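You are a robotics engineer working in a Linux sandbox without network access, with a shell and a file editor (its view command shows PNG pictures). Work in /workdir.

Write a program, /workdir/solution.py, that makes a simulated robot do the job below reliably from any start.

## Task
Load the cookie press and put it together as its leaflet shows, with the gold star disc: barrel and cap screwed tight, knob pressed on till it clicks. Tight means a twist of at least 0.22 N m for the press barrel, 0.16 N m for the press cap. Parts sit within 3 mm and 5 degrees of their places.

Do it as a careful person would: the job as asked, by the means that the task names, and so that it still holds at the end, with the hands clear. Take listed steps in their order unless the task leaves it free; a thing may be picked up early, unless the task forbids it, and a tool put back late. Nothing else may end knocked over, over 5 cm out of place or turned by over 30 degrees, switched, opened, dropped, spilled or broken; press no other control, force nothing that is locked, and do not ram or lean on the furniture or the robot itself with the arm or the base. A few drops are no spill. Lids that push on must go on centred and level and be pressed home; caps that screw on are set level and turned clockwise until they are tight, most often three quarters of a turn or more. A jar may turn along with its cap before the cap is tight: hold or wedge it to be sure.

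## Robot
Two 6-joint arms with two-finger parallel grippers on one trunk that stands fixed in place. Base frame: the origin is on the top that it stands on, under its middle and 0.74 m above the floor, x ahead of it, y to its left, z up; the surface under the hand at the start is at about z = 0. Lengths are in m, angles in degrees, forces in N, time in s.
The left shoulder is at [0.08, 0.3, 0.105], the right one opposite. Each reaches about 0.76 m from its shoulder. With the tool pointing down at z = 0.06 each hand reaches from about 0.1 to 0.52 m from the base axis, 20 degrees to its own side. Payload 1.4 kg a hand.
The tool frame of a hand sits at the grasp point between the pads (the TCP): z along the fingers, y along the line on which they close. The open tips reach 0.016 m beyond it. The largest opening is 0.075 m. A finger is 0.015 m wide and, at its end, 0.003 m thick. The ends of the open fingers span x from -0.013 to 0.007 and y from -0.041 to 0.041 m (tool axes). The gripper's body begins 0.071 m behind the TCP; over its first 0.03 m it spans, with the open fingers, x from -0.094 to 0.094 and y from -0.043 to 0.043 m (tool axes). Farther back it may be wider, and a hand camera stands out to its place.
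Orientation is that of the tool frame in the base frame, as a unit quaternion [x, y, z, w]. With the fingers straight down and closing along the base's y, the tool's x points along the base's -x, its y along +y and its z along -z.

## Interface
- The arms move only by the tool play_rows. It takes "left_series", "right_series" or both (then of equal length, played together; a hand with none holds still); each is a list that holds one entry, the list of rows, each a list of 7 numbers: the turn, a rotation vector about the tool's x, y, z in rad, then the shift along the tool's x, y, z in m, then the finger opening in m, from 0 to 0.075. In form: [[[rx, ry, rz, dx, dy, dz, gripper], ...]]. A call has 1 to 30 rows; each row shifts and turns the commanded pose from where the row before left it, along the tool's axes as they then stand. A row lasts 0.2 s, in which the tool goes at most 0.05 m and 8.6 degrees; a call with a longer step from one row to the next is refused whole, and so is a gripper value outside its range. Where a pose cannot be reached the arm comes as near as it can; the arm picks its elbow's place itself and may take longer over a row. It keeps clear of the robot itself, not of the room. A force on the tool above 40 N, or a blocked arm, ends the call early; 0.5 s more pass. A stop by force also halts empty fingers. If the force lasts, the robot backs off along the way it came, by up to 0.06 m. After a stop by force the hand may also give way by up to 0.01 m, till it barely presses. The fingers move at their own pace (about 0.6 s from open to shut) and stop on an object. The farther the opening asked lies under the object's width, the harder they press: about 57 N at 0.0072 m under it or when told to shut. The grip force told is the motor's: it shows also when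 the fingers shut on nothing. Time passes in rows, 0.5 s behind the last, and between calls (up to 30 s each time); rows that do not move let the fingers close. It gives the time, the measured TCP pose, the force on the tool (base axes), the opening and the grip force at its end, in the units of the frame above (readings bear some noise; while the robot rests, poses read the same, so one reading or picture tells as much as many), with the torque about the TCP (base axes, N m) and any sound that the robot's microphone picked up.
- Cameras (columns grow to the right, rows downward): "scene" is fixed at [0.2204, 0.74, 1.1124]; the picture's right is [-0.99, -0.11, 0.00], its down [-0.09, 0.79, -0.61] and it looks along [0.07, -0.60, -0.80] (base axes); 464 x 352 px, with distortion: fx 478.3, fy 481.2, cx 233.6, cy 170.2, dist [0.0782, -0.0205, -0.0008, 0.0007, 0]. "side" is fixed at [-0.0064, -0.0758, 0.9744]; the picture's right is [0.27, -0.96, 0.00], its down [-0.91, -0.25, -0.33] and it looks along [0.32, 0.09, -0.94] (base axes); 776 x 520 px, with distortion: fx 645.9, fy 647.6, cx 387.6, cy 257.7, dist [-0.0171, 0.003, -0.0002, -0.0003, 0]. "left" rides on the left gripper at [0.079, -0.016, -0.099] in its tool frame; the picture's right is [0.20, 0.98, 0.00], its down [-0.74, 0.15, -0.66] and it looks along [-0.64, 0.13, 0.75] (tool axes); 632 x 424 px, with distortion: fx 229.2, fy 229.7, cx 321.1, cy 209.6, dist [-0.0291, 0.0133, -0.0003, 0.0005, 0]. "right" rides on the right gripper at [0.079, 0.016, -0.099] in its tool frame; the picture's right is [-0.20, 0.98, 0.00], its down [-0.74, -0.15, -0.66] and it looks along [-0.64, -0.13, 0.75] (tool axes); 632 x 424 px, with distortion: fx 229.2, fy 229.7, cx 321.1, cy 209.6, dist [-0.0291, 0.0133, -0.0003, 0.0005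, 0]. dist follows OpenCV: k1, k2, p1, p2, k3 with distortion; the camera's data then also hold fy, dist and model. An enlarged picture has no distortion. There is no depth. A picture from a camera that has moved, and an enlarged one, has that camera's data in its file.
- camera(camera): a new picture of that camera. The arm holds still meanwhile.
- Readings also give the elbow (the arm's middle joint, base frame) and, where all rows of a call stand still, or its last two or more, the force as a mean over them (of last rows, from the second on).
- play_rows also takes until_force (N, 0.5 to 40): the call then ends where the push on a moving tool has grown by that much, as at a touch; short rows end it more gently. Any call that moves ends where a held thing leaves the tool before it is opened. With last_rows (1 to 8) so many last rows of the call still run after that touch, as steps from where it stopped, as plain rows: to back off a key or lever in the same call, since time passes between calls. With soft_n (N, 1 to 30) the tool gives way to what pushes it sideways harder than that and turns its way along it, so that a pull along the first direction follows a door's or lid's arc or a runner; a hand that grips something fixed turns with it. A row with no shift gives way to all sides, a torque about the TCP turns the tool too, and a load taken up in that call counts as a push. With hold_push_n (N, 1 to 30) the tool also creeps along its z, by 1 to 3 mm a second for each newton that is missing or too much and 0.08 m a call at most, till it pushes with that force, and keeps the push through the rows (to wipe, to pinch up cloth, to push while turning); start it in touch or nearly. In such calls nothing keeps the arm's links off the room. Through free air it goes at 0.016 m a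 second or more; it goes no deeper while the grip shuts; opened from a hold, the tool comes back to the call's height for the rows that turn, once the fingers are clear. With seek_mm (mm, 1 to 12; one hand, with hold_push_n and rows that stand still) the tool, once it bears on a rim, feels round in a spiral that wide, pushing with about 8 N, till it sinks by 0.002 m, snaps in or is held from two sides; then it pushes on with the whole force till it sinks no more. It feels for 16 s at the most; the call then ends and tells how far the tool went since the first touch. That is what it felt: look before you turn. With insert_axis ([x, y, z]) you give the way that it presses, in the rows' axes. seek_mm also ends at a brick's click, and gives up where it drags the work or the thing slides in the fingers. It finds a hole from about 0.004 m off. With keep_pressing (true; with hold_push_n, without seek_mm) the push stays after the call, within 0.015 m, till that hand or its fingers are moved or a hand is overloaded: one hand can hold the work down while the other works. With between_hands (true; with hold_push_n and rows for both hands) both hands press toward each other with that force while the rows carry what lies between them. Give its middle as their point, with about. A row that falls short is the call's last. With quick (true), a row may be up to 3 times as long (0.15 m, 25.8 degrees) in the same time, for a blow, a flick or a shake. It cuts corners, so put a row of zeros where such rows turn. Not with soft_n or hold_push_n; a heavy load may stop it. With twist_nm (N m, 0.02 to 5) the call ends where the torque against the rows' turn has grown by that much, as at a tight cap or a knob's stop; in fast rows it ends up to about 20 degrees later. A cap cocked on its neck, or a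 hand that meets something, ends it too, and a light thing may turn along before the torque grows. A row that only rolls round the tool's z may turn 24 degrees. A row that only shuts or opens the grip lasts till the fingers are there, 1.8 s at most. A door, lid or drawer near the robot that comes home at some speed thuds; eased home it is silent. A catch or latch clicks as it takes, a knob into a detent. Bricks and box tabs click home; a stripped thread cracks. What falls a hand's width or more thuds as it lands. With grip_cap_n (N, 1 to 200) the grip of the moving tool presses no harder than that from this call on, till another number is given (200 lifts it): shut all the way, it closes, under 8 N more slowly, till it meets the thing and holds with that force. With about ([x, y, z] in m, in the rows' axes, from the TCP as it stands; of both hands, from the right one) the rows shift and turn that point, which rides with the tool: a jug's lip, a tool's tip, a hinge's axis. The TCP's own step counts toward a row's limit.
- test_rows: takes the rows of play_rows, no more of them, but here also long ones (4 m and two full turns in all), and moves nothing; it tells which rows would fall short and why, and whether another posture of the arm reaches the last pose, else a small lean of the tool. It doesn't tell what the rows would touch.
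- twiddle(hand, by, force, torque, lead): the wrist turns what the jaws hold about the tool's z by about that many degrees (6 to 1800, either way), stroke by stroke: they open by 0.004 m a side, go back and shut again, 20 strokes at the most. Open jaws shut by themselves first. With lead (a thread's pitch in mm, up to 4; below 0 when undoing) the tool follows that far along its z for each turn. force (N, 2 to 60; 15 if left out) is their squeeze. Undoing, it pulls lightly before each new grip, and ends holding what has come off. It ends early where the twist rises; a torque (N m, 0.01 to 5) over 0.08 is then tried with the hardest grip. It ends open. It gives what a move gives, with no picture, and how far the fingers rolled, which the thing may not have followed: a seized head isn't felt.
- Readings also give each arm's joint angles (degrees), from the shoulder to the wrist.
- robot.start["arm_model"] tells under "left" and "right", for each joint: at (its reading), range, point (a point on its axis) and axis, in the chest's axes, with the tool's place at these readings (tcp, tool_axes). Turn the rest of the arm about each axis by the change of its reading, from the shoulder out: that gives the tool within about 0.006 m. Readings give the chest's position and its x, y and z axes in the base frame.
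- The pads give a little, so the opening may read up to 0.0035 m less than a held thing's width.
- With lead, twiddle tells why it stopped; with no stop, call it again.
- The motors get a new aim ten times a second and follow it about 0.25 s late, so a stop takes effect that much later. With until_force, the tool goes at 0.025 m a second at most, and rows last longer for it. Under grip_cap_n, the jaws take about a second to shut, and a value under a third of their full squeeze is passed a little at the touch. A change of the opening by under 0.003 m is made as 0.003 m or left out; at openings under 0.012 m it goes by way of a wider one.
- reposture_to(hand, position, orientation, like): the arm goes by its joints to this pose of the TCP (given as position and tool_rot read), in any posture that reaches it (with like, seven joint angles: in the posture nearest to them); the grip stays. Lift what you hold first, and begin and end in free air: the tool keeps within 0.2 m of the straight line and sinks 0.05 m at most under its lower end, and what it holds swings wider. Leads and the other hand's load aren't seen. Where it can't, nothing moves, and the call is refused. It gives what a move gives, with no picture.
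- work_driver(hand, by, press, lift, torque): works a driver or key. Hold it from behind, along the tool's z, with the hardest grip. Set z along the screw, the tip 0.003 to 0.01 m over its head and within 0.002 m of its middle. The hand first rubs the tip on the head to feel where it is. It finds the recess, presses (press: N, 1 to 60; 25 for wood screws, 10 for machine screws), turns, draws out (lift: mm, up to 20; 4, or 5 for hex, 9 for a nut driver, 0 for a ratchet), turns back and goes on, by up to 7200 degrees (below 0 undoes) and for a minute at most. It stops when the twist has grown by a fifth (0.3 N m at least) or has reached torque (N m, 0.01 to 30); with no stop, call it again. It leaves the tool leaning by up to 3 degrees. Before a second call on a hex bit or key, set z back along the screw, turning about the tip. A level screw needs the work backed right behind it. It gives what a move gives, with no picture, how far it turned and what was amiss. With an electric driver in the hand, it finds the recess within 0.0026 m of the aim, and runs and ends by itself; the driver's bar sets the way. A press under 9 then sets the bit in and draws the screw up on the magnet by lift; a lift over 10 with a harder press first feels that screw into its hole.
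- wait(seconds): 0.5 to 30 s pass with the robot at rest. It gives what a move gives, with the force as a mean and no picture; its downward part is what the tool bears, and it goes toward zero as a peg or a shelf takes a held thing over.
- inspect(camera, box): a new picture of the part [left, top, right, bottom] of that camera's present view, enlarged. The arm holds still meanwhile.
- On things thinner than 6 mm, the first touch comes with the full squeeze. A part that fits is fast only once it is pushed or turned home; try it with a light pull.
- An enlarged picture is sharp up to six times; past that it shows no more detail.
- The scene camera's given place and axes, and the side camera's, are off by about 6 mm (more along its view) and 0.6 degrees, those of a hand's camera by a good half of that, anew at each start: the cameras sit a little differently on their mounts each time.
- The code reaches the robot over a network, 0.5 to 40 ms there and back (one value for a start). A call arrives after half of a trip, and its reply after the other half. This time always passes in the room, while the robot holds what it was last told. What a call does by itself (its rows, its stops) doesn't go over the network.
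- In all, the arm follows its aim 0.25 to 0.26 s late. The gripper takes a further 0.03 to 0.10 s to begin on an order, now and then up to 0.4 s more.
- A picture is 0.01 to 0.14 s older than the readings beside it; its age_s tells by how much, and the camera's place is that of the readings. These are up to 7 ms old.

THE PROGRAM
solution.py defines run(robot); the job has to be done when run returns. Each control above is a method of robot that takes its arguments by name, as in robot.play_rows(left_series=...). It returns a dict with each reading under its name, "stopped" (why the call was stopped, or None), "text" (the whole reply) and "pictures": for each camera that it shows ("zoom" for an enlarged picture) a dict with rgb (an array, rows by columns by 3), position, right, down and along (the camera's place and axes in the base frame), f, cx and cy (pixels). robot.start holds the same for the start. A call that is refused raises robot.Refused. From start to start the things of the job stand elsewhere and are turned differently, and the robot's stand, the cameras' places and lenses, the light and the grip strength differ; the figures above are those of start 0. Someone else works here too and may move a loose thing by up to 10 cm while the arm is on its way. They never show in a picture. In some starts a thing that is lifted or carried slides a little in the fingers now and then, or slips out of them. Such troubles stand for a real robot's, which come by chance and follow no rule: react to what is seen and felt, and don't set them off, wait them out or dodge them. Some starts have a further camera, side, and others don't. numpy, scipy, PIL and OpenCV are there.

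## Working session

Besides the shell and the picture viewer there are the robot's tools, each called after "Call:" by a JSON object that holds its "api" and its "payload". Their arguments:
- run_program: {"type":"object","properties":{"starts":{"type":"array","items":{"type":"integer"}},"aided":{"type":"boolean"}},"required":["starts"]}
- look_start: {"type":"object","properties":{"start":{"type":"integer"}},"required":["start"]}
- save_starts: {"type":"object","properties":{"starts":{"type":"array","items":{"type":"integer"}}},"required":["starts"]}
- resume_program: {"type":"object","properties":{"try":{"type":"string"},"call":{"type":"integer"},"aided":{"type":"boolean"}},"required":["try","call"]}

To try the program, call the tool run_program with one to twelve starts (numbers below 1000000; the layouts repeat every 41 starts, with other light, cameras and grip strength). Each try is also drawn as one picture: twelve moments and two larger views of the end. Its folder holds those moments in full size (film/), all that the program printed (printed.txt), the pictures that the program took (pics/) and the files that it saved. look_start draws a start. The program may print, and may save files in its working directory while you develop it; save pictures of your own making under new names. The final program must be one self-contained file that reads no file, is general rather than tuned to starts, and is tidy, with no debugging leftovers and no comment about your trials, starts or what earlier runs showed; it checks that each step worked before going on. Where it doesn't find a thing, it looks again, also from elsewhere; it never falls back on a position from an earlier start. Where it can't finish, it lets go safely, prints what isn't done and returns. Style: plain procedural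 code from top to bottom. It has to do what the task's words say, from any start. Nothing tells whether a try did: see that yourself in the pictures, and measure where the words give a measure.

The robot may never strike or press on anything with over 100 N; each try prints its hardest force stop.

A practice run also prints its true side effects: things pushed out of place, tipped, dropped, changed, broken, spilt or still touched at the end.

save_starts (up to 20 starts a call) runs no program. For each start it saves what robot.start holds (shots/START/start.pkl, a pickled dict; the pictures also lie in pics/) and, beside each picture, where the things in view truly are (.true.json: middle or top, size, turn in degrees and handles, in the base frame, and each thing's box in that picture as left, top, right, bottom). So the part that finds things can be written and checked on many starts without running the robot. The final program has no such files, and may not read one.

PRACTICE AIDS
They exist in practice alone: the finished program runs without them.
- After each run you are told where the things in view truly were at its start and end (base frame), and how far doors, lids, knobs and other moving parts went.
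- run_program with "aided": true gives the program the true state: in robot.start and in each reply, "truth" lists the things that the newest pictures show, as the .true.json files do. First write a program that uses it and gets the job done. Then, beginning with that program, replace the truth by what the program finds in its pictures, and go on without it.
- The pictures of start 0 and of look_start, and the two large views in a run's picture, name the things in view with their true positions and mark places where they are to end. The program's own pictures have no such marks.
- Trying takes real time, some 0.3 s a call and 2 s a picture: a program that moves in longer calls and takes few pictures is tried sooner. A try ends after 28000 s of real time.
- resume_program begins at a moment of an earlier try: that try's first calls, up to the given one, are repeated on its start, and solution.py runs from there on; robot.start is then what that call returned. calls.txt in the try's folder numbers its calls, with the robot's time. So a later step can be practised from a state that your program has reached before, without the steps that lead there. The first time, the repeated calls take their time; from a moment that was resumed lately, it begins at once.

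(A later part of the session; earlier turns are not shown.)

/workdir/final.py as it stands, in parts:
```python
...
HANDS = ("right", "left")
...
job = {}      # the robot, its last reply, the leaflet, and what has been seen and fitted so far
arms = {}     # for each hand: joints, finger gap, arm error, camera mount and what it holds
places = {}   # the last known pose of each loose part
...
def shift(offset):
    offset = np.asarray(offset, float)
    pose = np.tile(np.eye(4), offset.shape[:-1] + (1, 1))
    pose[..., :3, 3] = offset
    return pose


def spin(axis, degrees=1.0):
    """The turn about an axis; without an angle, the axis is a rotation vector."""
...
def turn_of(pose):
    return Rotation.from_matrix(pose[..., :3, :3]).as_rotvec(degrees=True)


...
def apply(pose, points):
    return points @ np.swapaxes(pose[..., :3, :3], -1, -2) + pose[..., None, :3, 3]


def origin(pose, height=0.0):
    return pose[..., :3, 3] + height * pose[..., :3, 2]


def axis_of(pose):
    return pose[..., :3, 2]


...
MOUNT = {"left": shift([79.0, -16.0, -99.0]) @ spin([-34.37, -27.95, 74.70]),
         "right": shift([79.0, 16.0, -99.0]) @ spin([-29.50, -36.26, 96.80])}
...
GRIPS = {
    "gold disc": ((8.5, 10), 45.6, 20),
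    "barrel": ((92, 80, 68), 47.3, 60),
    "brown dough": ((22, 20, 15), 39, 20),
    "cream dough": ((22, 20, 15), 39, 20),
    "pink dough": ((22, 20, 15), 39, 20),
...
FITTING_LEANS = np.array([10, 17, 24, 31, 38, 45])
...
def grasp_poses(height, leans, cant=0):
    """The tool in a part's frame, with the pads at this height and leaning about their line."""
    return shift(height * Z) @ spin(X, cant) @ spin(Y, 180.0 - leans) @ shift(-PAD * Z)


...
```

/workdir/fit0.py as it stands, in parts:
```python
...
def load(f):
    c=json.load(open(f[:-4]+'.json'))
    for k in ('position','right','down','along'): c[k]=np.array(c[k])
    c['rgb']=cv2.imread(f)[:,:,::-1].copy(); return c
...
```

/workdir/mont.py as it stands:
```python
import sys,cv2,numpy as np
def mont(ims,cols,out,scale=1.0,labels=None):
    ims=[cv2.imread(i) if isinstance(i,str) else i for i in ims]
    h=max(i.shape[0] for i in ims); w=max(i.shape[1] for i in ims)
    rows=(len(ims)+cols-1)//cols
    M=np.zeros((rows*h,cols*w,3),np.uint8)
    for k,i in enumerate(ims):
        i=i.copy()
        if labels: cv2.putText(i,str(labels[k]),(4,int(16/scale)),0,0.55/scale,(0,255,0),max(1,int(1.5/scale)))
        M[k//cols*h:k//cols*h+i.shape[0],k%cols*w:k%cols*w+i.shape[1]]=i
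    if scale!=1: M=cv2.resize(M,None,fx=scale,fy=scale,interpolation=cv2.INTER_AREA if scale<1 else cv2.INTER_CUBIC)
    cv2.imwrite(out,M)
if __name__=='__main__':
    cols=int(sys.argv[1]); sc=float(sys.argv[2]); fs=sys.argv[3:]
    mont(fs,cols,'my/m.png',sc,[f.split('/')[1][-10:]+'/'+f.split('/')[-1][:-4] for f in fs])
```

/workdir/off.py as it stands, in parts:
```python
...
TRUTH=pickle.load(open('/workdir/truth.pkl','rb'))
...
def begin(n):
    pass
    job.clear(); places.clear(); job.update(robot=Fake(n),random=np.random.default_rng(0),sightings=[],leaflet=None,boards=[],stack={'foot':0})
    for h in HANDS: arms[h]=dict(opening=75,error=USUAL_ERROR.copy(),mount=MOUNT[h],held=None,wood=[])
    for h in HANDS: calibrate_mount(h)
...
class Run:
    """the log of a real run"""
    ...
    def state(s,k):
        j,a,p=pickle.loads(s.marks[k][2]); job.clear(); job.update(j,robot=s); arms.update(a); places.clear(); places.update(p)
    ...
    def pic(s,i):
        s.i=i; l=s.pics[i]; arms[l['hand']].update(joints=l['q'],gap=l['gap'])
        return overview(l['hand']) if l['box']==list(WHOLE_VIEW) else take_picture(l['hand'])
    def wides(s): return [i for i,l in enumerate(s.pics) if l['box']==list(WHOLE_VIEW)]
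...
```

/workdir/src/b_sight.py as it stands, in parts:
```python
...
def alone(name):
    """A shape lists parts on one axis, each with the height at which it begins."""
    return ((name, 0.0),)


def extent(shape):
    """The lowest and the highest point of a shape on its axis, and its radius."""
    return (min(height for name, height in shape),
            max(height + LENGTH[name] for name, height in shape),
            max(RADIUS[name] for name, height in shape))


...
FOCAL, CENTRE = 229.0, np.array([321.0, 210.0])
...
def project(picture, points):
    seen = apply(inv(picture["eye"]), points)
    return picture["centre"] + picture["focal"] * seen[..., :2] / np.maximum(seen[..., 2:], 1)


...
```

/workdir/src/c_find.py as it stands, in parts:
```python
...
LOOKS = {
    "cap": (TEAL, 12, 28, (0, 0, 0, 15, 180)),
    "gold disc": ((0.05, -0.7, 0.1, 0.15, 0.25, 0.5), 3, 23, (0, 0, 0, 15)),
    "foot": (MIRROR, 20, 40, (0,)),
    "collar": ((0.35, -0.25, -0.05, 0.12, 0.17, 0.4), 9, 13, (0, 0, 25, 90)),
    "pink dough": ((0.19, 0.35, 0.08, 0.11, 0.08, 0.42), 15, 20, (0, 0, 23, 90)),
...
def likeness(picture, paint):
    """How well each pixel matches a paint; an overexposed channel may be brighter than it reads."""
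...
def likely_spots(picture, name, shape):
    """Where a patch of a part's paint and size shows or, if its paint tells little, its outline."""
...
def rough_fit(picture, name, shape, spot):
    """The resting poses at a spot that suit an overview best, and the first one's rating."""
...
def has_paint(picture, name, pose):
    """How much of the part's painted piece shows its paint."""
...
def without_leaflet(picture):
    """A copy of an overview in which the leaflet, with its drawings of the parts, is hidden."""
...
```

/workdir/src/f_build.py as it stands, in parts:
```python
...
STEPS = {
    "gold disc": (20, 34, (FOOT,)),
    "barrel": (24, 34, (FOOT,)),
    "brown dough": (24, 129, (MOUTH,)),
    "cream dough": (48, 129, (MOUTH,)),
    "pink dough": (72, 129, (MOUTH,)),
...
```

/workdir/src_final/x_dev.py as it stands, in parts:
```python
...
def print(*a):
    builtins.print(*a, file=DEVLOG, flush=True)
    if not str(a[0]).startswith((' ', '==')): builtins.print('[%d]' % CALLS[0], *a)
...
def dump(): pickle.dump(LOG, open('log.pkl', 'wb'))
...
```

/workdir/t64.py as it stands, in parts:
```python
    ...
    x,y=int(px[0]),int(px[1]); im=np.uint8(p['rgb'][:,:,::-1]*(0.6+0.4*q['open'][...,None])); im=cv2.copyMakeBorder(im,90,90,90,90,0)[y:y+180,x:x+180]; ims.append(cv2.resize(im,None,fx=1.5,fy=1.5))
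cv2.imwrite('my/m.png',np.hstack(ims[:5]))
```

Call:
{"api": "run_program", "payload": {"starts": [35,34,38,39], "aided": false}}

```text
start 35: the program ran to its end; ended at 529 s after 490 calls; force stops 0; side effects: none; picture: runs/074_start35/film.png
truly, at the start (base frame, m): cookie press foot middle [0.313, -0.174, 0.017], turned -91.0 degrees; gold star disc middle [0.291, -0.029, 0.02], turned -91.0 degrees; brown dough round middle [0.138, -0.064, 0.012], turned -55.0 degrees; cream dough round middle [0.341, 0.058, 0.022], turned -115.0 degrees; pink dough round middle [0.418, -0.28, 0.017], turned 90.0 degrees; press plunger middle [0.425, -0.542, 0.012], turned 161.0 degrees; orange stop collar middle [0.3, -0.43, 0.017], turned -90.0 degrees; press barrel middle [0.219, -0.205, 0.026], turned 94.0 degrees; press cap middle [0.314, -0.359, 0.018], turned 5.0 degrees; plunger knob middle [0.223, -0.43, 0.025], turned 144.0 degrees; press parts board middle [0.305, -0.38, 0.005], turned -90.0 degrees; dough board middle [0.292, 0.011, 0.009], turned -91.0 degrees; black cross disc middle [0.373, -0.031, 0.02], turned -91.0 degrees; silver sun disc middle [0.209, -0.028, 0.02], turned -91.0 degrees; yellow t-shirt middle [0.097, -0.994, 0.026], its own corners (two of the hem, then the upper outer ends) [[-0.017, -1.015, 0.002], [0.064, -1.015, 0.001], [0.115, -0.937, 0.004], [0.101, -0.999, 0.027]], the middle of its top edge [0.008, -0.959, 0.004], 23% lying open
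truly, at the end (base frame, m): cookie press foot middle [0.313, -0.174, 0.017], turned -91.0 degrees; gold star disc middle [0.315, -0.174, 0.022], turned -109.0 degrees; brown dough round middle [0.138, -0.064, 0.012], turned -55.0 degrees; cream dough round middle [0.341, 0.058, 0.022], turned -115.0 degrees; pink dough round middle [0.418, -0.28, 0.017], turned 90.0 degrees; press plunger middle [0.425, -0.542, 0.012], turned 161.0 degrees; orange stop collar middle [0.3, -0.43, 0.017], turned -90.0 degrees; press barrel middle [0.377, 0.219, 0.053], turned 174.0 degrees; press cap middle [0.314, -0.359, 0.018], turned 5.0 degrees; plunger knob middle [0.223, -0.43, 0.025], turned 144.0 degrees; press parts board middle [0.305, -0.38, 0.005], turned -90.0 degrees; cookie press leaflet middle [0.569, -0.137, 0.133], turned -92.0 degrees; silver sun disc middle [0.209, -0.028, 0.02], turned -91.0 degrees; black cross disc middle [0.373, -0.031, 0.02], turned -91.0 degrees; dough board middle [0.292, 0.011, 0.009], turned -91.0 degrees
[227] trouble: the press is out of view
[272] trouble: the press is out of view
[314] trouble: the press is out of view
[355] trouble: the press is out of view
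[399] trouble: the press is out of view
[467] trouble: the press is not where it was
[490] not done: barrel, brown dough, cream dough, pink dough, plunger, cap, collar, knob

start 34: the program ran to its end; ended at 493 s after 436 calls; force stops 0; side effects: none; picture: runs/074_start34/film.png
truly, at the start (base frame, m): cookie press foot middle [0.34, -0.192, 0.017], turned 155.0 degrees; gold star disc middle [0.309, -0.028, 0.02], turned -82.0 degrees; brown dough round middle [0.212, 0.099, 0.017], turned 17.0 degrees; cream dough round middle [0.298, 0.051, 0.022], turned -82.0 degrees; pink dough round middle [0.322, -0.095, 0.012], turned 5.0 degrees; press plunger middle [0.449, -0.485, 0.042], turned 25.0 degrees; orange stop collar middle [0.3, -0.43, 0.017], turned -90.0 degrees; press barrel middle [0.186, -0.457, 0.034], turned 111.0 degrees; press cap middle [0.3, -0.345, 0.018], turned -90.0 degrees; plunger knob middle [0.415, -0.331, 0.025], turned 16.0 degrees; press parts board middle [0.305, -0.38, 0.005], turned -90.0 degrees; cookie press leaflet middle [0.557, -0.197, 0.133], turned -90.0 degrees; black cross disc middle [0.39, -0.016, 0.02], turned -82.0 degrees; dough board middle [0.303, 0.012, 0.009], turned -82.0 degrees; silver sun disc middle [0.228, -0.04, 0.02], turned -82.0 degrees
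truly, at the end (base frame, m): cookie press foot middle [0.34, -0.192, 0.017], turned 155.0 degrees; gold star disc middle [0.342, -0.192, 0.022], turned -110.0 degrees; brown dough round middle [0.212, 0.099, 0.017], turned 17.0 degrees; cream dough round middle [0.298, 0.051, 0.022], turned -82.0 degrees; pink dough round middle [0.322, -0.095, 0.012], turned 5.0 degrees; press plunger middle [0.449, -0.485, 0.042], turned 25.0 degrees; orange stop collar middle [0.3, -0.43, 0.017], turned -90.0 degrees; press barrel middle [0.342, 0.235, 0.053], turned -76.0 degrees; press cap middle [0.3, -0.345, 0.018], turned -90.0 degrees; plunger knob middle [0.415, -0.331, 0.025], turned 16.0 degrees; press parts board middle [0.305, -0.38, 0.005], turned -90.0 degrees; cookie press leaflet middle [0.557, -0.197, 0.133], turned -90.0 degrees; silver sun disc middle [0.228, -0.04, 0.02], turned -82.0 degrees
[224] trouble: the press is out of view
[264] trouble: the press is out of view
[302] trouble: the press is out of view
[343] trouble: the press is out of view
[381] trouble: the press is out of view
[417] trouble: the press is out of view
[436] not done: barrel, brown dough, cream dough, pink dough, plunger, cap, collar, knob

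start 38: the program ran to its end; ended at 879 s after 644 calls; force stops 0; side effects: none; picture: runs/074_start38/film.png
truly, at the start (base frame, m): cookie press foot middle [0.336, 0.05, 0.017], turned -178.0 degrees; gold star disc middle [0.34, 0.176, 0.02], turned -89.0 degrees; brown dough round middle [0.307, -0.056, 0.012], turned 3.0 degrees; cream dough round middle [0.339, 0.256, 0.022], turned -89.0 degrees; pink dough round middle [0.417, 0.293, 0.022], turned 98.0 degrees; press plunger middle [0.38, -0.317, 0.042], turned 21.0 degrees; orange stop collar middle [0.35, -0.23, 0.017], turned -90.0 degrees; press barrel middle [0.433, -0.219, 0.036], turned -113.0 degrees; press cap middle [0.323, -0.144, 0.018], turned 45.0 degrees; plunger knob middle [0.26, -0.238, 0.025], turned 149.0 degrees; dough board middle [0.34, 0.216, 0.009], turned -89.0 degrees; black cross disc middle [0.422, 0.177, 0.02], turned -89.0 degrees; press parts board middle [0.355, -0.18, 0.005], turned -90.0 degrees; silver sun disc middle [0.258, 0.175, 0.02], turned -89.0 degrees; cookie press leaflet middle [0.629, 0.055, 0.133], turned -90.0 degrees
truly, at the end (base frame, m): cookie press foot middle [0.336, 0.05, 0.017], turned -178.0 degrees; gold star disc middle [0.336, 0.05, 0.022], turned -104.0 degrees; brown dough round middle [0.307, -0.056, 0.012], turned 3.0 degrees; cream dough round middle [0.339, 0.256, 0.022], turned -89.0 degrees; pink dough round middle [0.417, 0.293, 0.022], turned 98.0 degrees; press plunger middle [0.38, -0.317, 0.042], turned 21.0 degrees; orange stop collar middle [0.35, -0.23, 0.017], turned -90.0 degrees; press barrel middle [0.433, -0.219, 0.036], turned -113.0 degrees; press cap middle [0.323, -0.144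, 0.018], turned 45.0 degrees; plunger knob middle [0.26, -0.238, 0.025], turned 149.0 degrees; dough board middle [0.34, 0.216, 0.009], turned -89.0 degrees; silver sun disc middle [0.258, 0.175, 0.02], turned -89.0 degrees; press parts board middle [0.355, -0.18, 0.005], turned -90.0 degrees; black cross disc middle [0.422, 0.177, 0.02], turned -89.0 degrees; yellow t-shirt middle [0.147, -0.794, 0.026], its own corners (two of the hem, then the upper outer ends) [[0.033, -0.815, 0.002], [0.114, -0.815, 0.001], [0.165, -0.737, 0.004], [0.151, -0.799, 0.027]], the middle of its top edge [0.058, -0.759, 0.004], 23% lying open
[172] trouble: the barrel is nowhere to be seen
[245] trouble: the barrel is nowhere to be seen
[303] trouble: the barrel is nowhere to be seen
[409] trouble: the barrel is nowhere to be seen
[469] trouble: the barrel is nowhere to be seen
[573] trouble: the barrel is nowhere to be seen
[640] trouble: the barrel is nowhere to be seen
[644] not done: barrel, brown dough, cream dough, pink dough, plunger, cap, collar, knob

start 39: the program ran to its end; ended at 899 s after 875 calls; force stops 0; side effects: none; picture: runs/074_start39/film.png
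truly, at the start (base frame, m): cookie press foot middle [0.318, -0.158, 0.017], turned -104.0 degrees; gold star disc middle [0.355, 0.03, 0.02], turned -90.0 degrees; brown dough round middle [0.445, -0.037, 0.012], turned -152.0 degrees; cream dough round middle [0.355, 0.11, 0.022], turned -90.0 degrees; pink dough round middle [0.459, 0.202, 0.012], turned 13.0 degrees; press plunger middle [0.478, -0.375, 0.052], turned 8.0 degrees; orange stop collar middle [0.375, -0.373, 0.017], turned 24.0 degrees; press barrel middle [0.473, -0.187, 0.025], turned 65.0 degrees; press cap middle [0.35, -0.295, 0.018], turned -90.0 degrees; plunger knob middle [0.212, -0.246, 0.015], turned -147.0 degrees; press parts board middle [0.355, -0.33, 0.005], turned -90.0 degrees; dough board middle [0.355, 0.07, 0.009], turned -90.0 degrees; cookie press leaflet middle [0.622, -0.152, 0.133], turned -90.0 degrees; black cross disc middle [0.437, 0.03, 0.02], turned -90.0 degrees; silver sun disc middle [0.273, 0.03, 0.02], turned -90.0 degrees
truly, at the end (base frame, m): cookie press foot middle [0.3, -0.147, 0.017], turned -152.0 degrees; gold star disc middle [0.299, -0.147, 0.022], turned -156.0 degrees; brown dough round middle [0.3, -0.147, 0.036], turned 136.0 degrees; cream dough round middle [0.301, -0.146, 0.06], turned -150.0 degrees; pink dough round middle [0.3, -0.146, 0.084], turned -70.0 degrees; press plunger middle [0.3, -0.147, 0.137], turned 24.0 degrees; orange stop collar middle [0.3, -0.147, 0.142], turned 66.0 degrees; press barrel middle [0.3, -0.147, 0.076], turned -19.0 degrees; press cap middle [0.3, -0.147, 0.127], turned 85.0 degrees; plunger knob middle [0.3, -0.147, 0.183], turned -44.0 degrees; press parts board middle [0.355, -0.33, 0.005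], turned -90.0 degrees; dough board middle [0.355, 0.07, 0.009], turned -90.0 degrees; silver sun disc middle [0.273, 0.03, 0.02], turned -90.0 degrees
[875] the cookie press is loaded and put together
```

```bash
cd /workdir; cp final.py solution.py; for s in 34 35; do echo "--- $s"; grep -n -A40 'gold disc cpu' runs/074_start$s/dev.txt | cut -c1-200 | head -60; done
```

```text
--- 34
16:== call 175 gold disc cpu 47
17-  plan barrel ('right', [-98.0, 13.0, 129.0, 71.0, -23.0, 85.0], 68, 80) 4.4 0
18-  see barrel 0.58 [-1.04 -4.04  6.81] 1.8
19-  see barrel 0.54 [0.27 0.44 0.47] 0.2
20-  held barrel 0.57 [74.26 -0.4  39.13] [-0.92 -0.   -0.38] was [73.87  0.34 38.03] gap 47.3
21-  lower 12.0 [1.71 3.38 0.17] [ 0.41  0.38 -1.23  0.1   0.    0.07] -1.7
22-  stood barrel 0.52 [362.57 224.95   5.84] [0.01 0.01 1.  ]
23-  plan barrel ('right', [60.0, 45.0, 55.0, 33.0, -4.0, 0.0], 45, 92) 4.5 0
24-  see barrel 0.58 [ 1.24 -0.4  -0.57] 1.0
25-  see barrel 0.58 [0.51 0.27 0.48] 0.2
26-trouble: the press is out of view
27-  lower 12.0 [ 0.61  0.15 -0.02] [ 0.57  1.37 -2.05  0.03 -0.04  0.01] -1.7
28-  stood barrel 0.58 [339.14 239.05   5.34] [ 0.01 -0.    1.  ]
29-  press foot 0.67 [ 342.46 -190.51    1.23] [-0.56 -0.3 ]
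30-  plan barrel ('right', [64.0, 44.0, 57.0, 31.0, 6.0, 10.0], 45, 92) 4.7 0
31-  see barrel 0.58 [ 0.56 -0.34 -0.46] 0.1
32-  see barrel 0.57 [ 2.   -0.79  0.31] 0.3
33-  held barrel 0.61 [64.34  0.06 73.19] [-0.72 -0.   -0.7 ] was [65.63 -0.13 72.6 ] gap 47.0
34-trouble: the press is out of view
35-  lower 12.0 [ 0.8   0.05 -0.58] [ 0.62  1.82 -2.08  0.05 -0.11 -0.11] -1.7
36-  stood barrel 0.56 [361.04 219.06   5.28] [ 0.01 -0.    1.  ]
37-  press foot 0.67 [ 341.61 -190.79    1.28] [-0.43 -0.25]
38-  plan barrel ('right', [63.0, 43.0, 58.0, 32.0, 12.0, 17.0], 45, 92) 4.6 0
39-  see barrel 0.58 [-1.85  0.48 -1.09] 0.3
40-  see barrel 0.58 [ 2.08 -0.77  0.86] 0.2
41-  held barrel 0.56 [64.42 -0.15 73.6 ] [-0.71  0.   -0.7 ] was [65.87 -0.5  72.84] gap 47.0
42-trouble: the press is out of view
43-  lower 12.0 [ 0.96  0.95 -0.62] [ 0.63  1.48 -1.95  0.11  0.02 -0.03] -1.7
44-  stood barrel 0.58 [360.7  220.33   5.82] [ 0. -0.  1.]
45-  press foot 0.66 [ 341.81 -190.22    1.38] [-0.48 -0.3 ]
46-  plan barrel ('right', [60.0, 42.0, 61.0, 29.0, -5.0, -0.0], 45, 92) 4.3 0
47-  see barrel 0.58 [-1.04  0.6  -0.65] 0.1
48-  see barrel 0.59 [ 0.16 -0.23 -0.31] 0.1
49-  held barrel 0.58 [64.94 -0.44 76.18] [-0.71 -0.02 -0.7 ] was [66.24 -0.57 74.68] gap 47.0
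50-trouble: the press is out of view
51-  lower 12.0 [ 0.49  0.76 -2.11] [ 0.7   1.66 -1.84  0.13 -0.02 -0.07] -1.7
52-  stood barrel 0.57 [338.38 219.08   5.75] [ 0.01 -0.    1.  ]
53-  press foot 0.67 [ 342.1  -190.16    1.47] [-0.5  -0.41]
54-  plan barrel ('right', [60.0, 39.0, 65.0, 28.0, -12.0, -7.0], 45, 92) 3.9 0
55-  see barrel 0.58 [-0.43  0.73 -0.87] 0.2
56-  see barrel 0.56 [-0.25  0.31  0.09] 0.1
--- 35
16:== call 175 gold disc cpu 43
17-  plan barrel ('right', [61.0, 15.0, 118.0, 66.0, 14.0, -31.0], 68, 92) -2.8 0
18-  see barrel 0.56 [0.66 0.26 2.1 ] 1.2
19-  see barrel 0.53 [ 0.12 -0.45 -2.44] 1.3
20-  held barrel 0.53 [85.65  0.61 42.67] [-0.93 -0.01 -0.37] was [85.91  0.84 42.17] gap 47.3
21-  lower 12.0 [ 1.99  2.58 -2.35] [ 0.35  1.21 -0.99  0.04 -0.05 -0.07] -1.7
22-  stood barrel 0.6 [381.48 204.17   3.61] [0.01 0.   1.  ]
23-  plan barrel ('left', [-13.0, -15.0, 132.0, 19.0, 9.0, 10.0], 45, 92) 3.7 0
24-  see barrel 0.57 [ 2.7  -3.98 -4.02] 0.2
25-  see barrel 0.54 [-0.38  0.14  0.31] 0.2
26-  held barrel 0.58 [64.75  0.2  72.68] [-0.7   0.01 -0.71] was [65.2  -0.67 73.11] gap 46.5
27-trouble: the press is out of view
28-  lower 12.0 [ 1.64 -1.46 -5.68] [ 2.82 -0.4  -3.7  -0.06 -0.   -0.13] 0.0
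29-  stood barrel 0.55 [362.57 198.01  -0.24] [0.01 0.   1.  ]
30-  press foot 0.67 [ 312.7  -174.73    2.67] [0.01 0.14]
31-  plan barrel ('right', [59.0, 39.0, 66.0, 28.0, 2.0, 4.0], 45, 92) 3.9 0
32-  see barrel 0.62 [-2.35  2.13  3.2 ] 0.3
33-  see barrel 0.62 [-0.26  0.45  0.05] 0.2
34-  held barrel 0.6 [63.82 -0.38 71.9 ] [-0.71  0.   -0.71] was [63.88 -0.27 73.28] gap 46.5
35-trouble: the press is out of view
36-  lower 12.0 [ 0.75 -0.67 -1.72] [ 0.24  1.78 -1.79  0.02  0.01 -0.03] -1.7
37-  stood barrel 0.62 [323.07 198.47   3.13] [0.01 0.01 1.  ]
38-  press foot 0.7 [ 315.05 -175.23   -0.03] [-0.24  0.03]
39-  plan barrel ('right', [63.0, 34.0, 74.0, 25.0, 1.0, 2.0], 45, 92) 3.9 0
40-  see barrel 0.62 [-1.07  0.88 -0.65] 0.1
41-  see barrel 0.62 [-0.23  0.34  1.24] 0.1
42-  held barrel 0.61 [64.7  -1.19 74.23] [-0.7   0.01 -0.71] was [64.42 -0.67 75.13] gap 47.1
43-trouble: the press is out of view
44-  lower 12.0 [ 1.08 -0.5  -2.15] [-0.36  0.73 -0.97  0.1  -0.05 -0.08] -1.7
45-  stood barrel 0.62 [363.12 200.44   3.24] [0.01 0.   1.  ]
46-  press foot 0.7 [ 314.94 -175.22   -0.34] [-0.22  0.11]
47-  plan barrel ('right', [57.0, 41.0, 63.0, 31.0, -12.0, -10.0], 45, 92) 4.8 0
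48-  see barrel 0.62 [-0.76  1.24 -0.16] 0.1
49-  see barrel 0.61 [-0.11 -0.76 -0.16] 0.1
50-  held barrel 0.6 [64.82  0.4  74.17] [-0.71 -0.01 -0.7 ] was [65.8  -0.29 73.22] gap 46.8
51-trouble: the press is out of view
52-  lower 12.0 [ 0.67  0.43 -1.88] [ 0.31  0.77 -1.29  0.03 -0.09 -0.05] -1.7
53-  stood barrel 0.6 [360.4  221.09   3.83] [0.01 0.   1.  ]
54-  press foot 0.64 [ 314.83 -174.42   -0.01] [-0.11 -0.08]
55-  plan barrel ('left', [-10.0, -21.0, 136.0, 21.0, 13.0, 14.0], 45, 92) 4.1 0
56-  see barrel 0.54 [ 2.32 -2.53 -4.02] 0.2
```

```bash
cd /workdir
cat > t80.py <<'EOF'
from off import *
for name in STEPS:
    seat,mouth,shape=STEPS[name]; low,high,rad=extent(shape)
    for h in GRIPS[name][0]:
        out=[]
        for lean in FITTING_LEANS:
            rows=[]
            for lev in (mouth+22,mouth+3):
                eye=shift(lev*Z)@grasp_poses(h,np.array(float(lean)))@MOUNT['right']
                s=apply(inv(eye),np.array([[0,0,(low+high)/2]]))[0]; rows.append((CENTRE+FOCAL*s[:2]/s[2])[1])
            out.append('%d:%4.0f/%4.0f'%(lean,*rows))
        print('%-12s %4.1f'%(name,h),' '.join(out))
EOF
python3 t80.py; grep -h 'plan barrel' runs/0{65,68,72}_start*/dev.txt | sed -E 's/.*\], (-?[0-9]+), ([0-9]+)\).*/\1 \2/' | sort | uniq -c | sort -k2n
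```

```text
gold disc     8.5 10: 145/ 162 17: 139/ 158 24: 132/ 155 31: 126/ 152 38: 121/ 149 45: 116/ 147
gold disc    10.0 10: 144/ 161 17: 137/ 157 24: 131/ 153 31: 124/ 150 38: 119/ 147 45: 114/ 144
barrel       92.0 10:  92/ 102 17:  75/  87 24:  56/  71 31:  36/  54 38:  14/  36 45: -11/  17
barrel       80.0 10:  98/ 109 17:  82/  95 24:  65/  81 31:  47/  66 38:  28/  51 45:   7/  35
barrel       68.0 10: 105/ 116 17:  90/ 104 24:  75/  91 31:  59/  79 38:  42/  66 45:  24/  53
brown dough  22.0 10: 143/ 160 17: 136/ 156 24: 129/ 152 31: 123/ 148 38: 117/ 145 45: 112/ 143
brown dough  20.0 10: 145/ 162 17: 138/ 158 24: 132/ 154 31: 126/ 151 38: 120/ 148 45: 115/ 146
brown dough  15.0 10: 149/ 167 17: 143/ 163 24: 137/ 160 31: 132/ 158 38: 127/ 156 45: 123/ 154
cream dough  22.0 10: 143/ 160 17: 136/ 156 24: 129/ 152 31: 123/ 148 38: 117/ 145 45: 112/ 143
cream dough  20.0 10: 145/ 162 17: 138/ 158 24: 132/ 154 31: 126/ 151 38: 120/ 148 45: 115/ 146
cream dough  15.0 10: 149/ 167 17: 143/ 163 24: 137/ 160 31: 132/ 158 38: 127/ 156 45: 123/ 154
pink dough   22.0 10: 143/ 160 17: 136/ 156 24: 129/ 152 31: 123/ 148 38: 117/ 145 45: 112/ 143
pink dough   20.0 10: 145/ 162 17: 138/ 158 24: 132/ 154 31: 126/ 151 38: 120/ 148 45: 115/ 146
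pink dough   15.0 10: 149/ 167 17: 143/ 163 24: 137/ 160 31: 132/ 158 38: 127/ 156 45: 123/ 154
plunger      58.0 10: 117/ 130 17: 105/ 121 24:  93/ 111 31:  81/ 102 38:  68/  94 45:  56/  85
plunger      48.0 10: 124/ 138 17: 113/ 130 24: 103/ 122 31:  92/ 114 38:  82/ 107 45:  71/ 101
plunger      32.0 10: 135/ 151 17: 127/ 145 24: 119/ 140 31: 111/ 135 38: 103/ 130 45:  96/ 126
cap          12.0 10: 131/ 146 17: 122/ 140 24: 113/ 134 31: 105/ 128 38:  96/ 123 45:  88/ 118
cap          14.0 10: 130/ 145 17: 121/ 138 24: 111/ 132 31: 102/ 126 38:  94/ 120 45:  85/ 115
cap           4.0 10: 138/ 153 17: 130/ 148 24: 122/ 143 31: 114/ 139 38: 107/ 135 45: 101/ 131
collar       12.0 10: 132/ 147 17: 123/ 141 24: 115/ 135 31: 106/ 130 38:  98/ 124 45:  90/ 120
collar       14.0 10: 131/ 146 17: 122/ 139 24: 112/ 133 31: 104/ 127 38:  95/ 122 45:  87/ 117
knob         20.0 10: 120/ 133 17: 109/ 125 24:  97/ 116 31:  86/ 108 38:  74/ 100 45:  63/  92
knob         22.0 10: 119/ 132 17: 107/ 123 24:  95/ 114 31:  84/ 105 38:  72/  97 45:  60/  89
knob         24.0 10: 117/ 130 17: 106/ 121 24:  94/ 112 31:  81/ 103 38:  69/  94 45:  57/  86
knob         17.0 10: 122/ 136 17: 111/ 127 24: 100/ 119 31:  89/ 111 38:  78/ 104 45:  68/  97
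      1 -120 68
      1 -66 80
      1 -66 92
      2 -66 68
      1 -59 92
      2 -52 80
      5 -52 92
      5 -45 92
     11   plan barrel None inf 0
      1 17 92
     18 24 92
     13 31 92
      1 45 92
      3 52 92
      8 60 92
      2 68 68
      3 68 92
      3 90 92
      3 105 92
      2 120 92
```

```bash
cd /workdir; cat > t81.py <<'EOF'
from off import *
r=Run('074_start38'); print([(k,m[0],m[1]) for k,m in enumerate(r.marks)]); r.state(0)
P=np.array([433,-219,36.]); ims=[]
for i in r.wides()[:12]:
    p=r.pic(i); u,v=project(p,P[None])[0]; 
    if -20<u<650 and -20<v<440:
        im=np.uint8(p['rgb'][:,:,::-1]); k=im.shape[1]/632
        u,v=project(p,P[None])[0]
        c=cv2.warpAffine(im,np.array([[2.5,0,200-2.5*u],[0,2.5,200-2.5*v]]),(400,400),flags=cv2.INTER_CUBIC)
        cv2.putText(c,'%d %s d%.0f'%(i,p['hand'],norm(P-origin(p['eye']))),(4,16),0,0.55,(0,0,255),2); ims.append(c)
n=len(ims); out=np.zeros((((n+3)//4)*400,1600,3),np.uint8)
for k,im in enumerate(ims): out[k//4*400:k//4*400+400,k%4*400:k%4*400+400]=im
cv2.imwrite('my/m.png',out); print(n, job['leaflet'] is not None and origin(job['leaflet']), {h:np.median(arms[h]['wood'],axis=0) for h in HANDS})
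for k,v in places.items(): print(k,origin(v),axis_of(v))
print([ (s[0],round(s[4],2)) for s in job['sightings'] if s[1]=='barrel'])
EOF
python3 t81.py
```

```text
[(0, 172, 'surveyed'), (1, 207, 'gold disc'), (2, 644, 'end')]
10 [432.   -66.66   0.  ] {'right': array([ 0.2 , -0.36,  5.08], dtype=float32), 'left': array([ 0.25, -0.4 ,  4.77], dtype=float32)}
cap [ 321.83 -145.02   10.28] [-0.  0.  1.]
gold disc [340.08 174.81  16.68] [-0.   -0.03  1.  ]
foot [333.95  49.74   1.42] [0. 0. 1.]
collar [ 346.71 -229.92    8.66] [ 0.01 -0.    1.  ]
pink dough [416.93 292.08   7.71] [-0.  0.  1.]
brown dough [307.34 -57.26   0.38] [-0.01  0.    1.  ]
cream dough [338.88 254.75   8.16] [-0.  0.  1.]
knob [ 257.86 -240.04   11.1 ] [-0.03  0.07  1.  ]
plunger [ 388.32 -322.15    0.17] [-0.01  0.    1.  ]
black disc [420.67 177.89  19.43] [ 0.02 -0.02  1.  ]
silver disc [256.76 174.48  18.91] [-0.05 -0.02  1.  ]
[]
```

View /workdir/my/m.png

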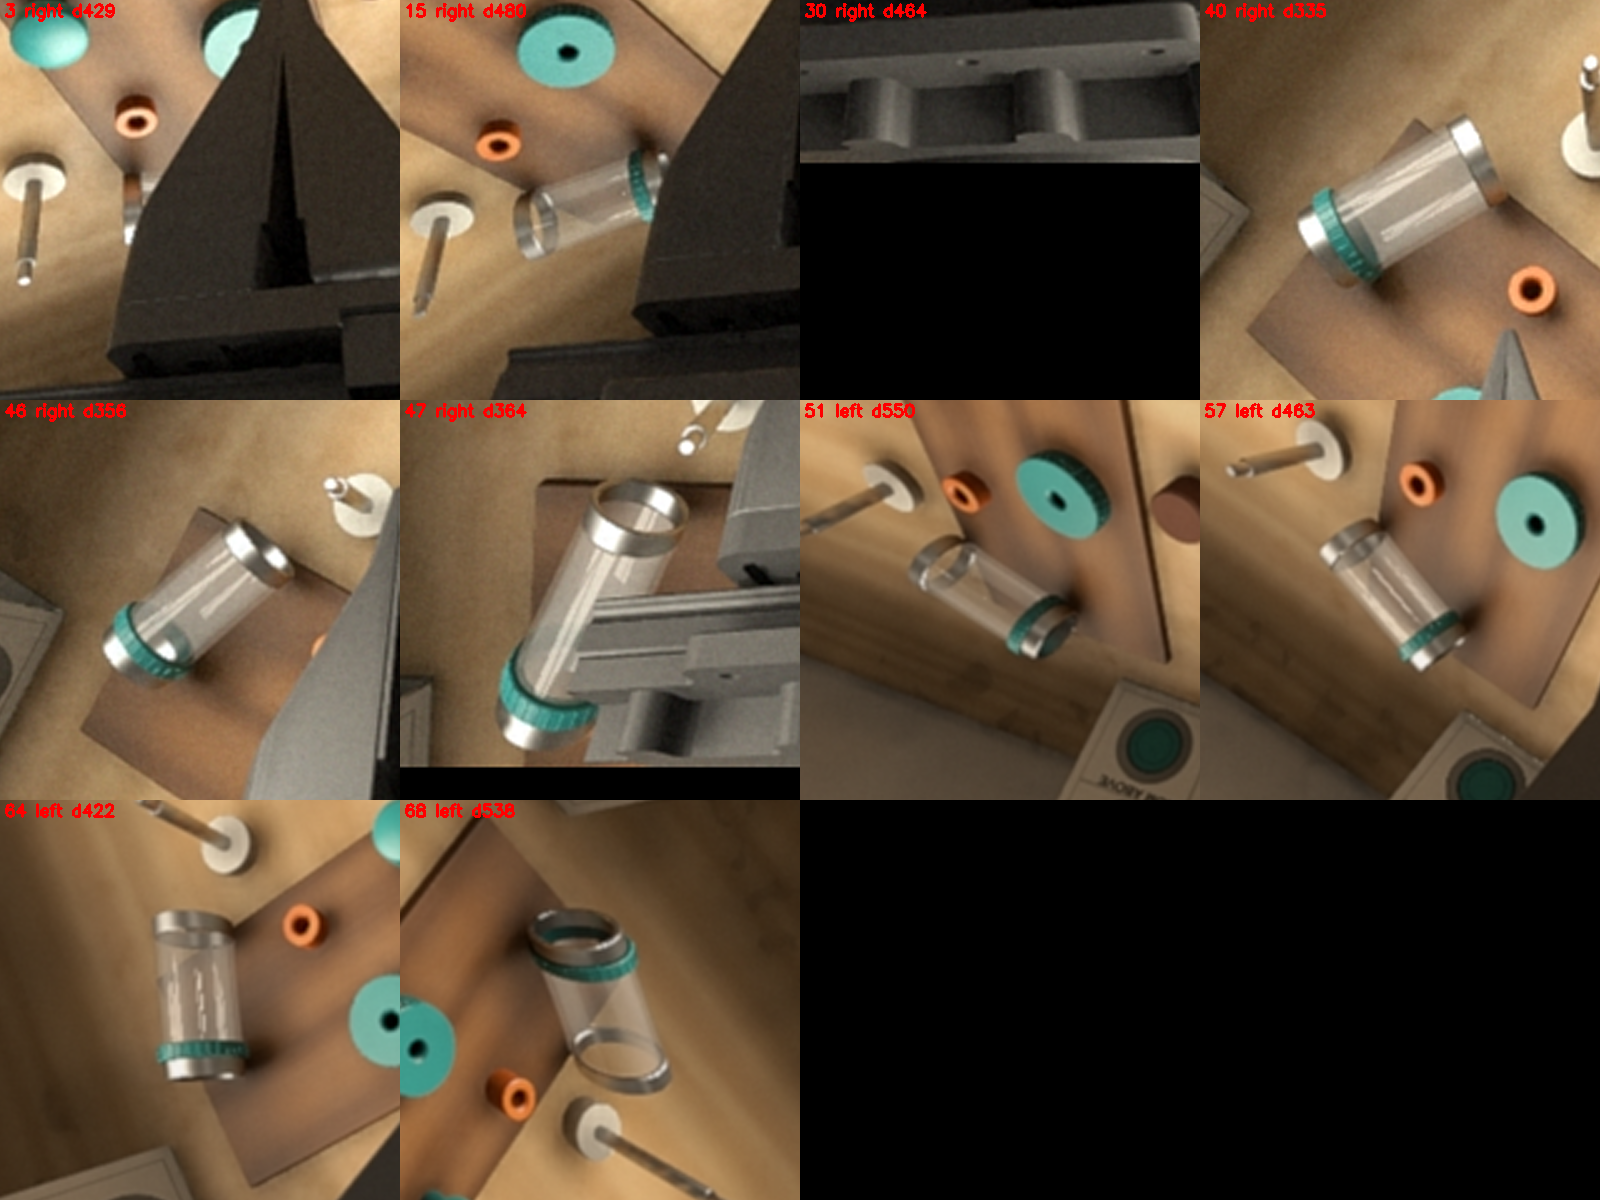

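```bash
cd /workdir; cat > t82.py <<'EOF'
from off import *
r=Run('074_start38'); r.state(0); ims=[]
P=np.array([433,-219,36.])
for miss_ in (0,1,3):
  job['misses']=miss_
  for i in (40,46,47,57,64):
    p0=r.pic(i); p=without_leaflet(p0); sp=likely_spots(p,'barrel',alone('barrel'))
    print(miss_,i,'spots',[s[:2].astype(int).tolist() for s in sp])
    for s in sp:
        if norm((s-P)[:2])<90:
            g,rt=rough_fit(p,'barrel',alone('barrel'),s); print('    ',s,round(rt,2),origin(g[0],52),axis_of(g[0]),round(has_paint(p,'barrel',g[0]),2))
    if miss_==0:
        L=likeness(p,LOOKS['barrel'][0]); ims.append(np.hstack([np.uint8(p['rgb'][:,:,::-1]*(0.4+0.6*p['open'][...,None])),np.uint8(255*L)[...,None].repeat(3,2)]))
out=np.vstack(ims[:2]+ims[3:]); cv2.imwrite('my/m.png',cv2.resize(out,None,fx=0.8,fy=0.8,interpolation=cv2.INTER_AREA)); print(out.shape)
EOF
python3 t82.py
```

```text
0 40 spots [[339, -140], [267, -239], [267, -5], [315, 70], [150, -143], [369, -311]]
0 46 spots [[330, -113], [177, -224], [378, -311], [78, -368], [0, -263], [51, -248]]
0 47 spots [[360, -260], [378, -323], [0, -248], [186, -269], [78, -380], [156, -272]]
     [ 360. -260.   20.] 0.47 [ 341.61 -268.45   34.33] [-0.98  0.18 -0.1 ] 0.01
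0 57 spots [[312, -137], [330, -158], [267, -239], [369, -308], [345, 73], [423, 166]]
0 64 spots [[318, -131], [339, -149], [267, -236], [63, -218], [60, 208], [375, -308]]
1 40 spots [[339, -140], [264, -239], [267, -5], [150, -143], [318, 73], [372, -308]]
1 46 spots [[330, -113], [177, -224], [381, -311], [84, -371], [0, -245], [87, -281]]
1 47 spots [[360, -260], [378, -323], [183, -269], [0, -218], [81, -380], [0, -251]]
     [ 360. -260.   20.] 0.47 [ 341.87 -269.61   33.34] [-0.98  0.17 -0.09] 0.08
1 57 spots [[312, -140], [267, -242], [372, -308], [345, 73], [357, 34], [423, 163]]
1 64 spots [[318, -131], [339, -149], [267, -239], [375, -308], [57, 208], [57, -218]]
3 40 spots [[339, -140], [264, -239], [267, -5], [150, -143], [318, 73], [372, -308]]
3 46 spots [[330, -113], [177, -224], [381, -311], [84, -374], [60, -374], [0, -239]]
3 47 spots [[360, -257], [378, -326], [183, -272], [87, -380], [0, -212], [90, -284]]
     [ 360. -257.   20.] 0.49 [ 341.95 -271.01   30.14] [-0.98  0.17 -0.13] 0.31
3 57 spots [[267, -242], [309, -146], [372, -308], [345, 73], [357, 34], [429, 166]]
3 64 spots [[315, -131], [267, -239], [339, -152], [375, -308], [84, 274], [54, 208]]
(1684, 1264, 3)
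```

View /workdir/my/m.png

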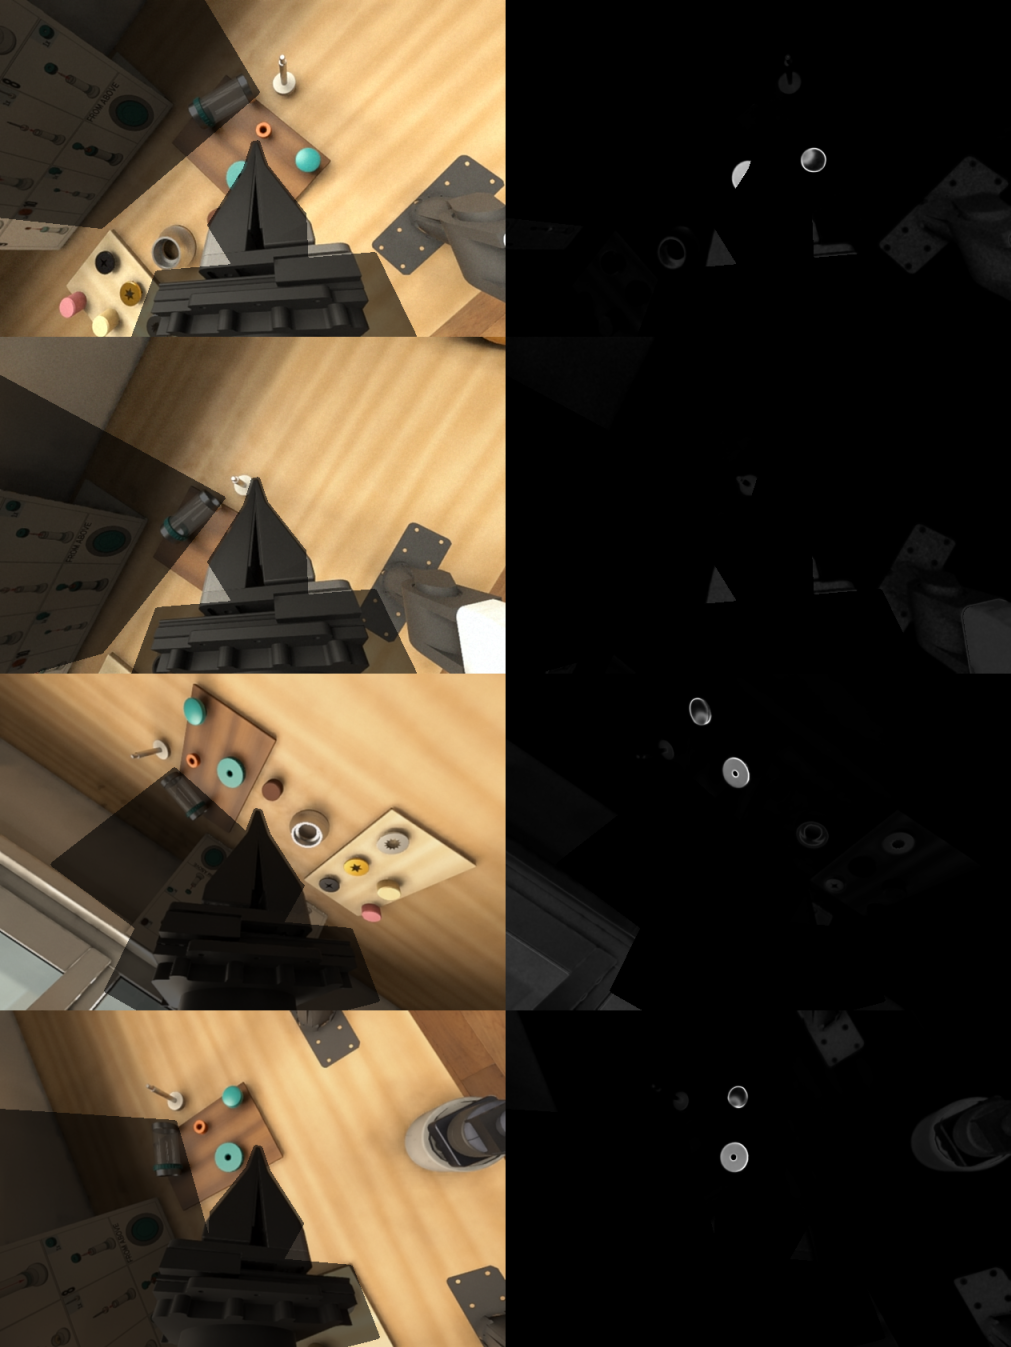

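```bash
cd /workdir; cat > t83.py <<'EOF'
from off import *
EXTRA={31:(577,-148,-88),32:(619,-64,-90),33:(577,20,-90),34:(557,-197,-90),35:(569,-137,-92),36:(627,-82,-90),37:(623,67,-89),38:(629,55,-90),39:(622,-152,-90),40:(556,-107,-90)}
def leaf_truth(n):
    n%=41
    if n in EXTRA: x,y,w=EXTRA[n]
    else:
        t=TRUTH.get(n,{}).get('cookie press leaflet')
        if not t: return None
        x,y,w=t['centre'][0]*1000,t['centre'][1]*1000,t['yaw']
    return shift([x,y,0])@spin(Z,w+90)@shift(-96.5*X)@spin(Y,28)
if __name__=='__main__':
  seen={}
  for d in sorted(glob.glob('runs/0[5-7]*_start*/log.pkl')):
    d=d.split('/')[1]; n=int(d.split('start')[1])
    try:
        r=Run(d)
        if r.marks[0][1]!='surveyed' or r.marks[0][0]<50: continue
        seen[n]=d
    except Exception as e: pass
  print(len(seen)); out=[]
  for n,d in sorted(seen.items()):
    r=Run(d); r.state(0); T=leaf_truth(n); L=job['leaflet']
    if T is None or L is None: out.append('%d:%s'%(n,'notruth' if T is None else 'NONE')); continue
    e=origin(L)-origin(T); out.append('%d:(%.0f,%.0f,%.0f)'%(n,e[0],e[1],turn_of(L@inv(T))[2]))
  print(' '.join(out)); pickle.dump(seen,open('seen_runs.pkl','wb'))
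EOF
python3 t83.py; ls start0/pics; python3 - <<'EOF'
import json; t=json.load(open('/workdir/start0/pics/000_side.json')); print(list(t.keys()))
EOF
```

```text
43
34:(3,3,-1) 35:(-1,-1,0) 38:(-101,-122,-10) 39:(-1,1,-1) 41:(4,-3,1) 43:(1,-3,0) 46:(-1,2,-0) 52:(1,0,0) 59:(1,-0,-1) 60:(-1,2,-0) 63:(0,-0,-1) 66:(3,2,-1) 68:(-3,2,-0) 70:(-5,-2,-0) 82:(3,2,-0) 83:(1,0,0) 84:(1,0,-0) 85:(-0,2,-0) 86:(3,-6,1) 87:(0,1,-0) 88:(0,-3,-1) 89:(-1,-0,-1) 90:(0,0,-0) 91:(-0,2,-1) 92:(-1,-1,-0) 93:(1,-1,-0) 94:(4,1,1) 95:(2,-2,0) 96:(-0,-1,-0) 97:(3,2,1) 98:(-2,0,0) 99:(2,-7,1) 100:(2,0,-0) 101:(0,2,-0) 102:(3,3,-1) 103:(0,-4,1) 104:(2,-1,-1) 105:(2,2,-0) 106:(4,1,0) 107:(1,0,-0) 108:(-0,-4,1) 109:(-0,-2,-1) 110:(2,3,0)
000_left.json
000_left.png
000_right.json
000_right.png
000_scene.json
000_scene.png
000_side.json
000_side.png
['position', 'right', 'down', 'along', 'f', 'cx', 'cy', 'fy', 'dist', 'model', 'age_s']
```

```bash
cd /workdir; cat > t84.py <<'EOF'
from t83 import *
d=sys.argv[1]; r=Run(d); r.state(0); T=leaf_truth(r.n); ims=[]
for i in r.wides()[:12]:
    p=r.pic(i); im=np.uint8(p['rgb'][:,:,::-1]).copy()
    for L,c in ((T,(0,255,0)),(job['leaflet'],(0,0,255))):
        pts=np.array([(0,y,z) for y in np.arange(-210,211,10) for z in (0,300)]+[(0,y,z) for y in (-210,210) for z in np.arange(0,300,10)],float)
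        W=apply(L,pts); W=W[apply(inv(p['eye']),W)[:,2]>30]
        for u in project(p,W): cv2.circle(im,(int(u[0]),int(u[1])),2,c,-1)
    ims.append(cv2.resize(im,(500,335),interpolation=cv2.INTER_AREA))
cv2.imwrite('my/m.png',np.vstack([np.hstack(ims[k:k+3]) for k in range(0,12,3)]))
EOF
python3 t84.py 074_start38
```

```text
(no output)
```

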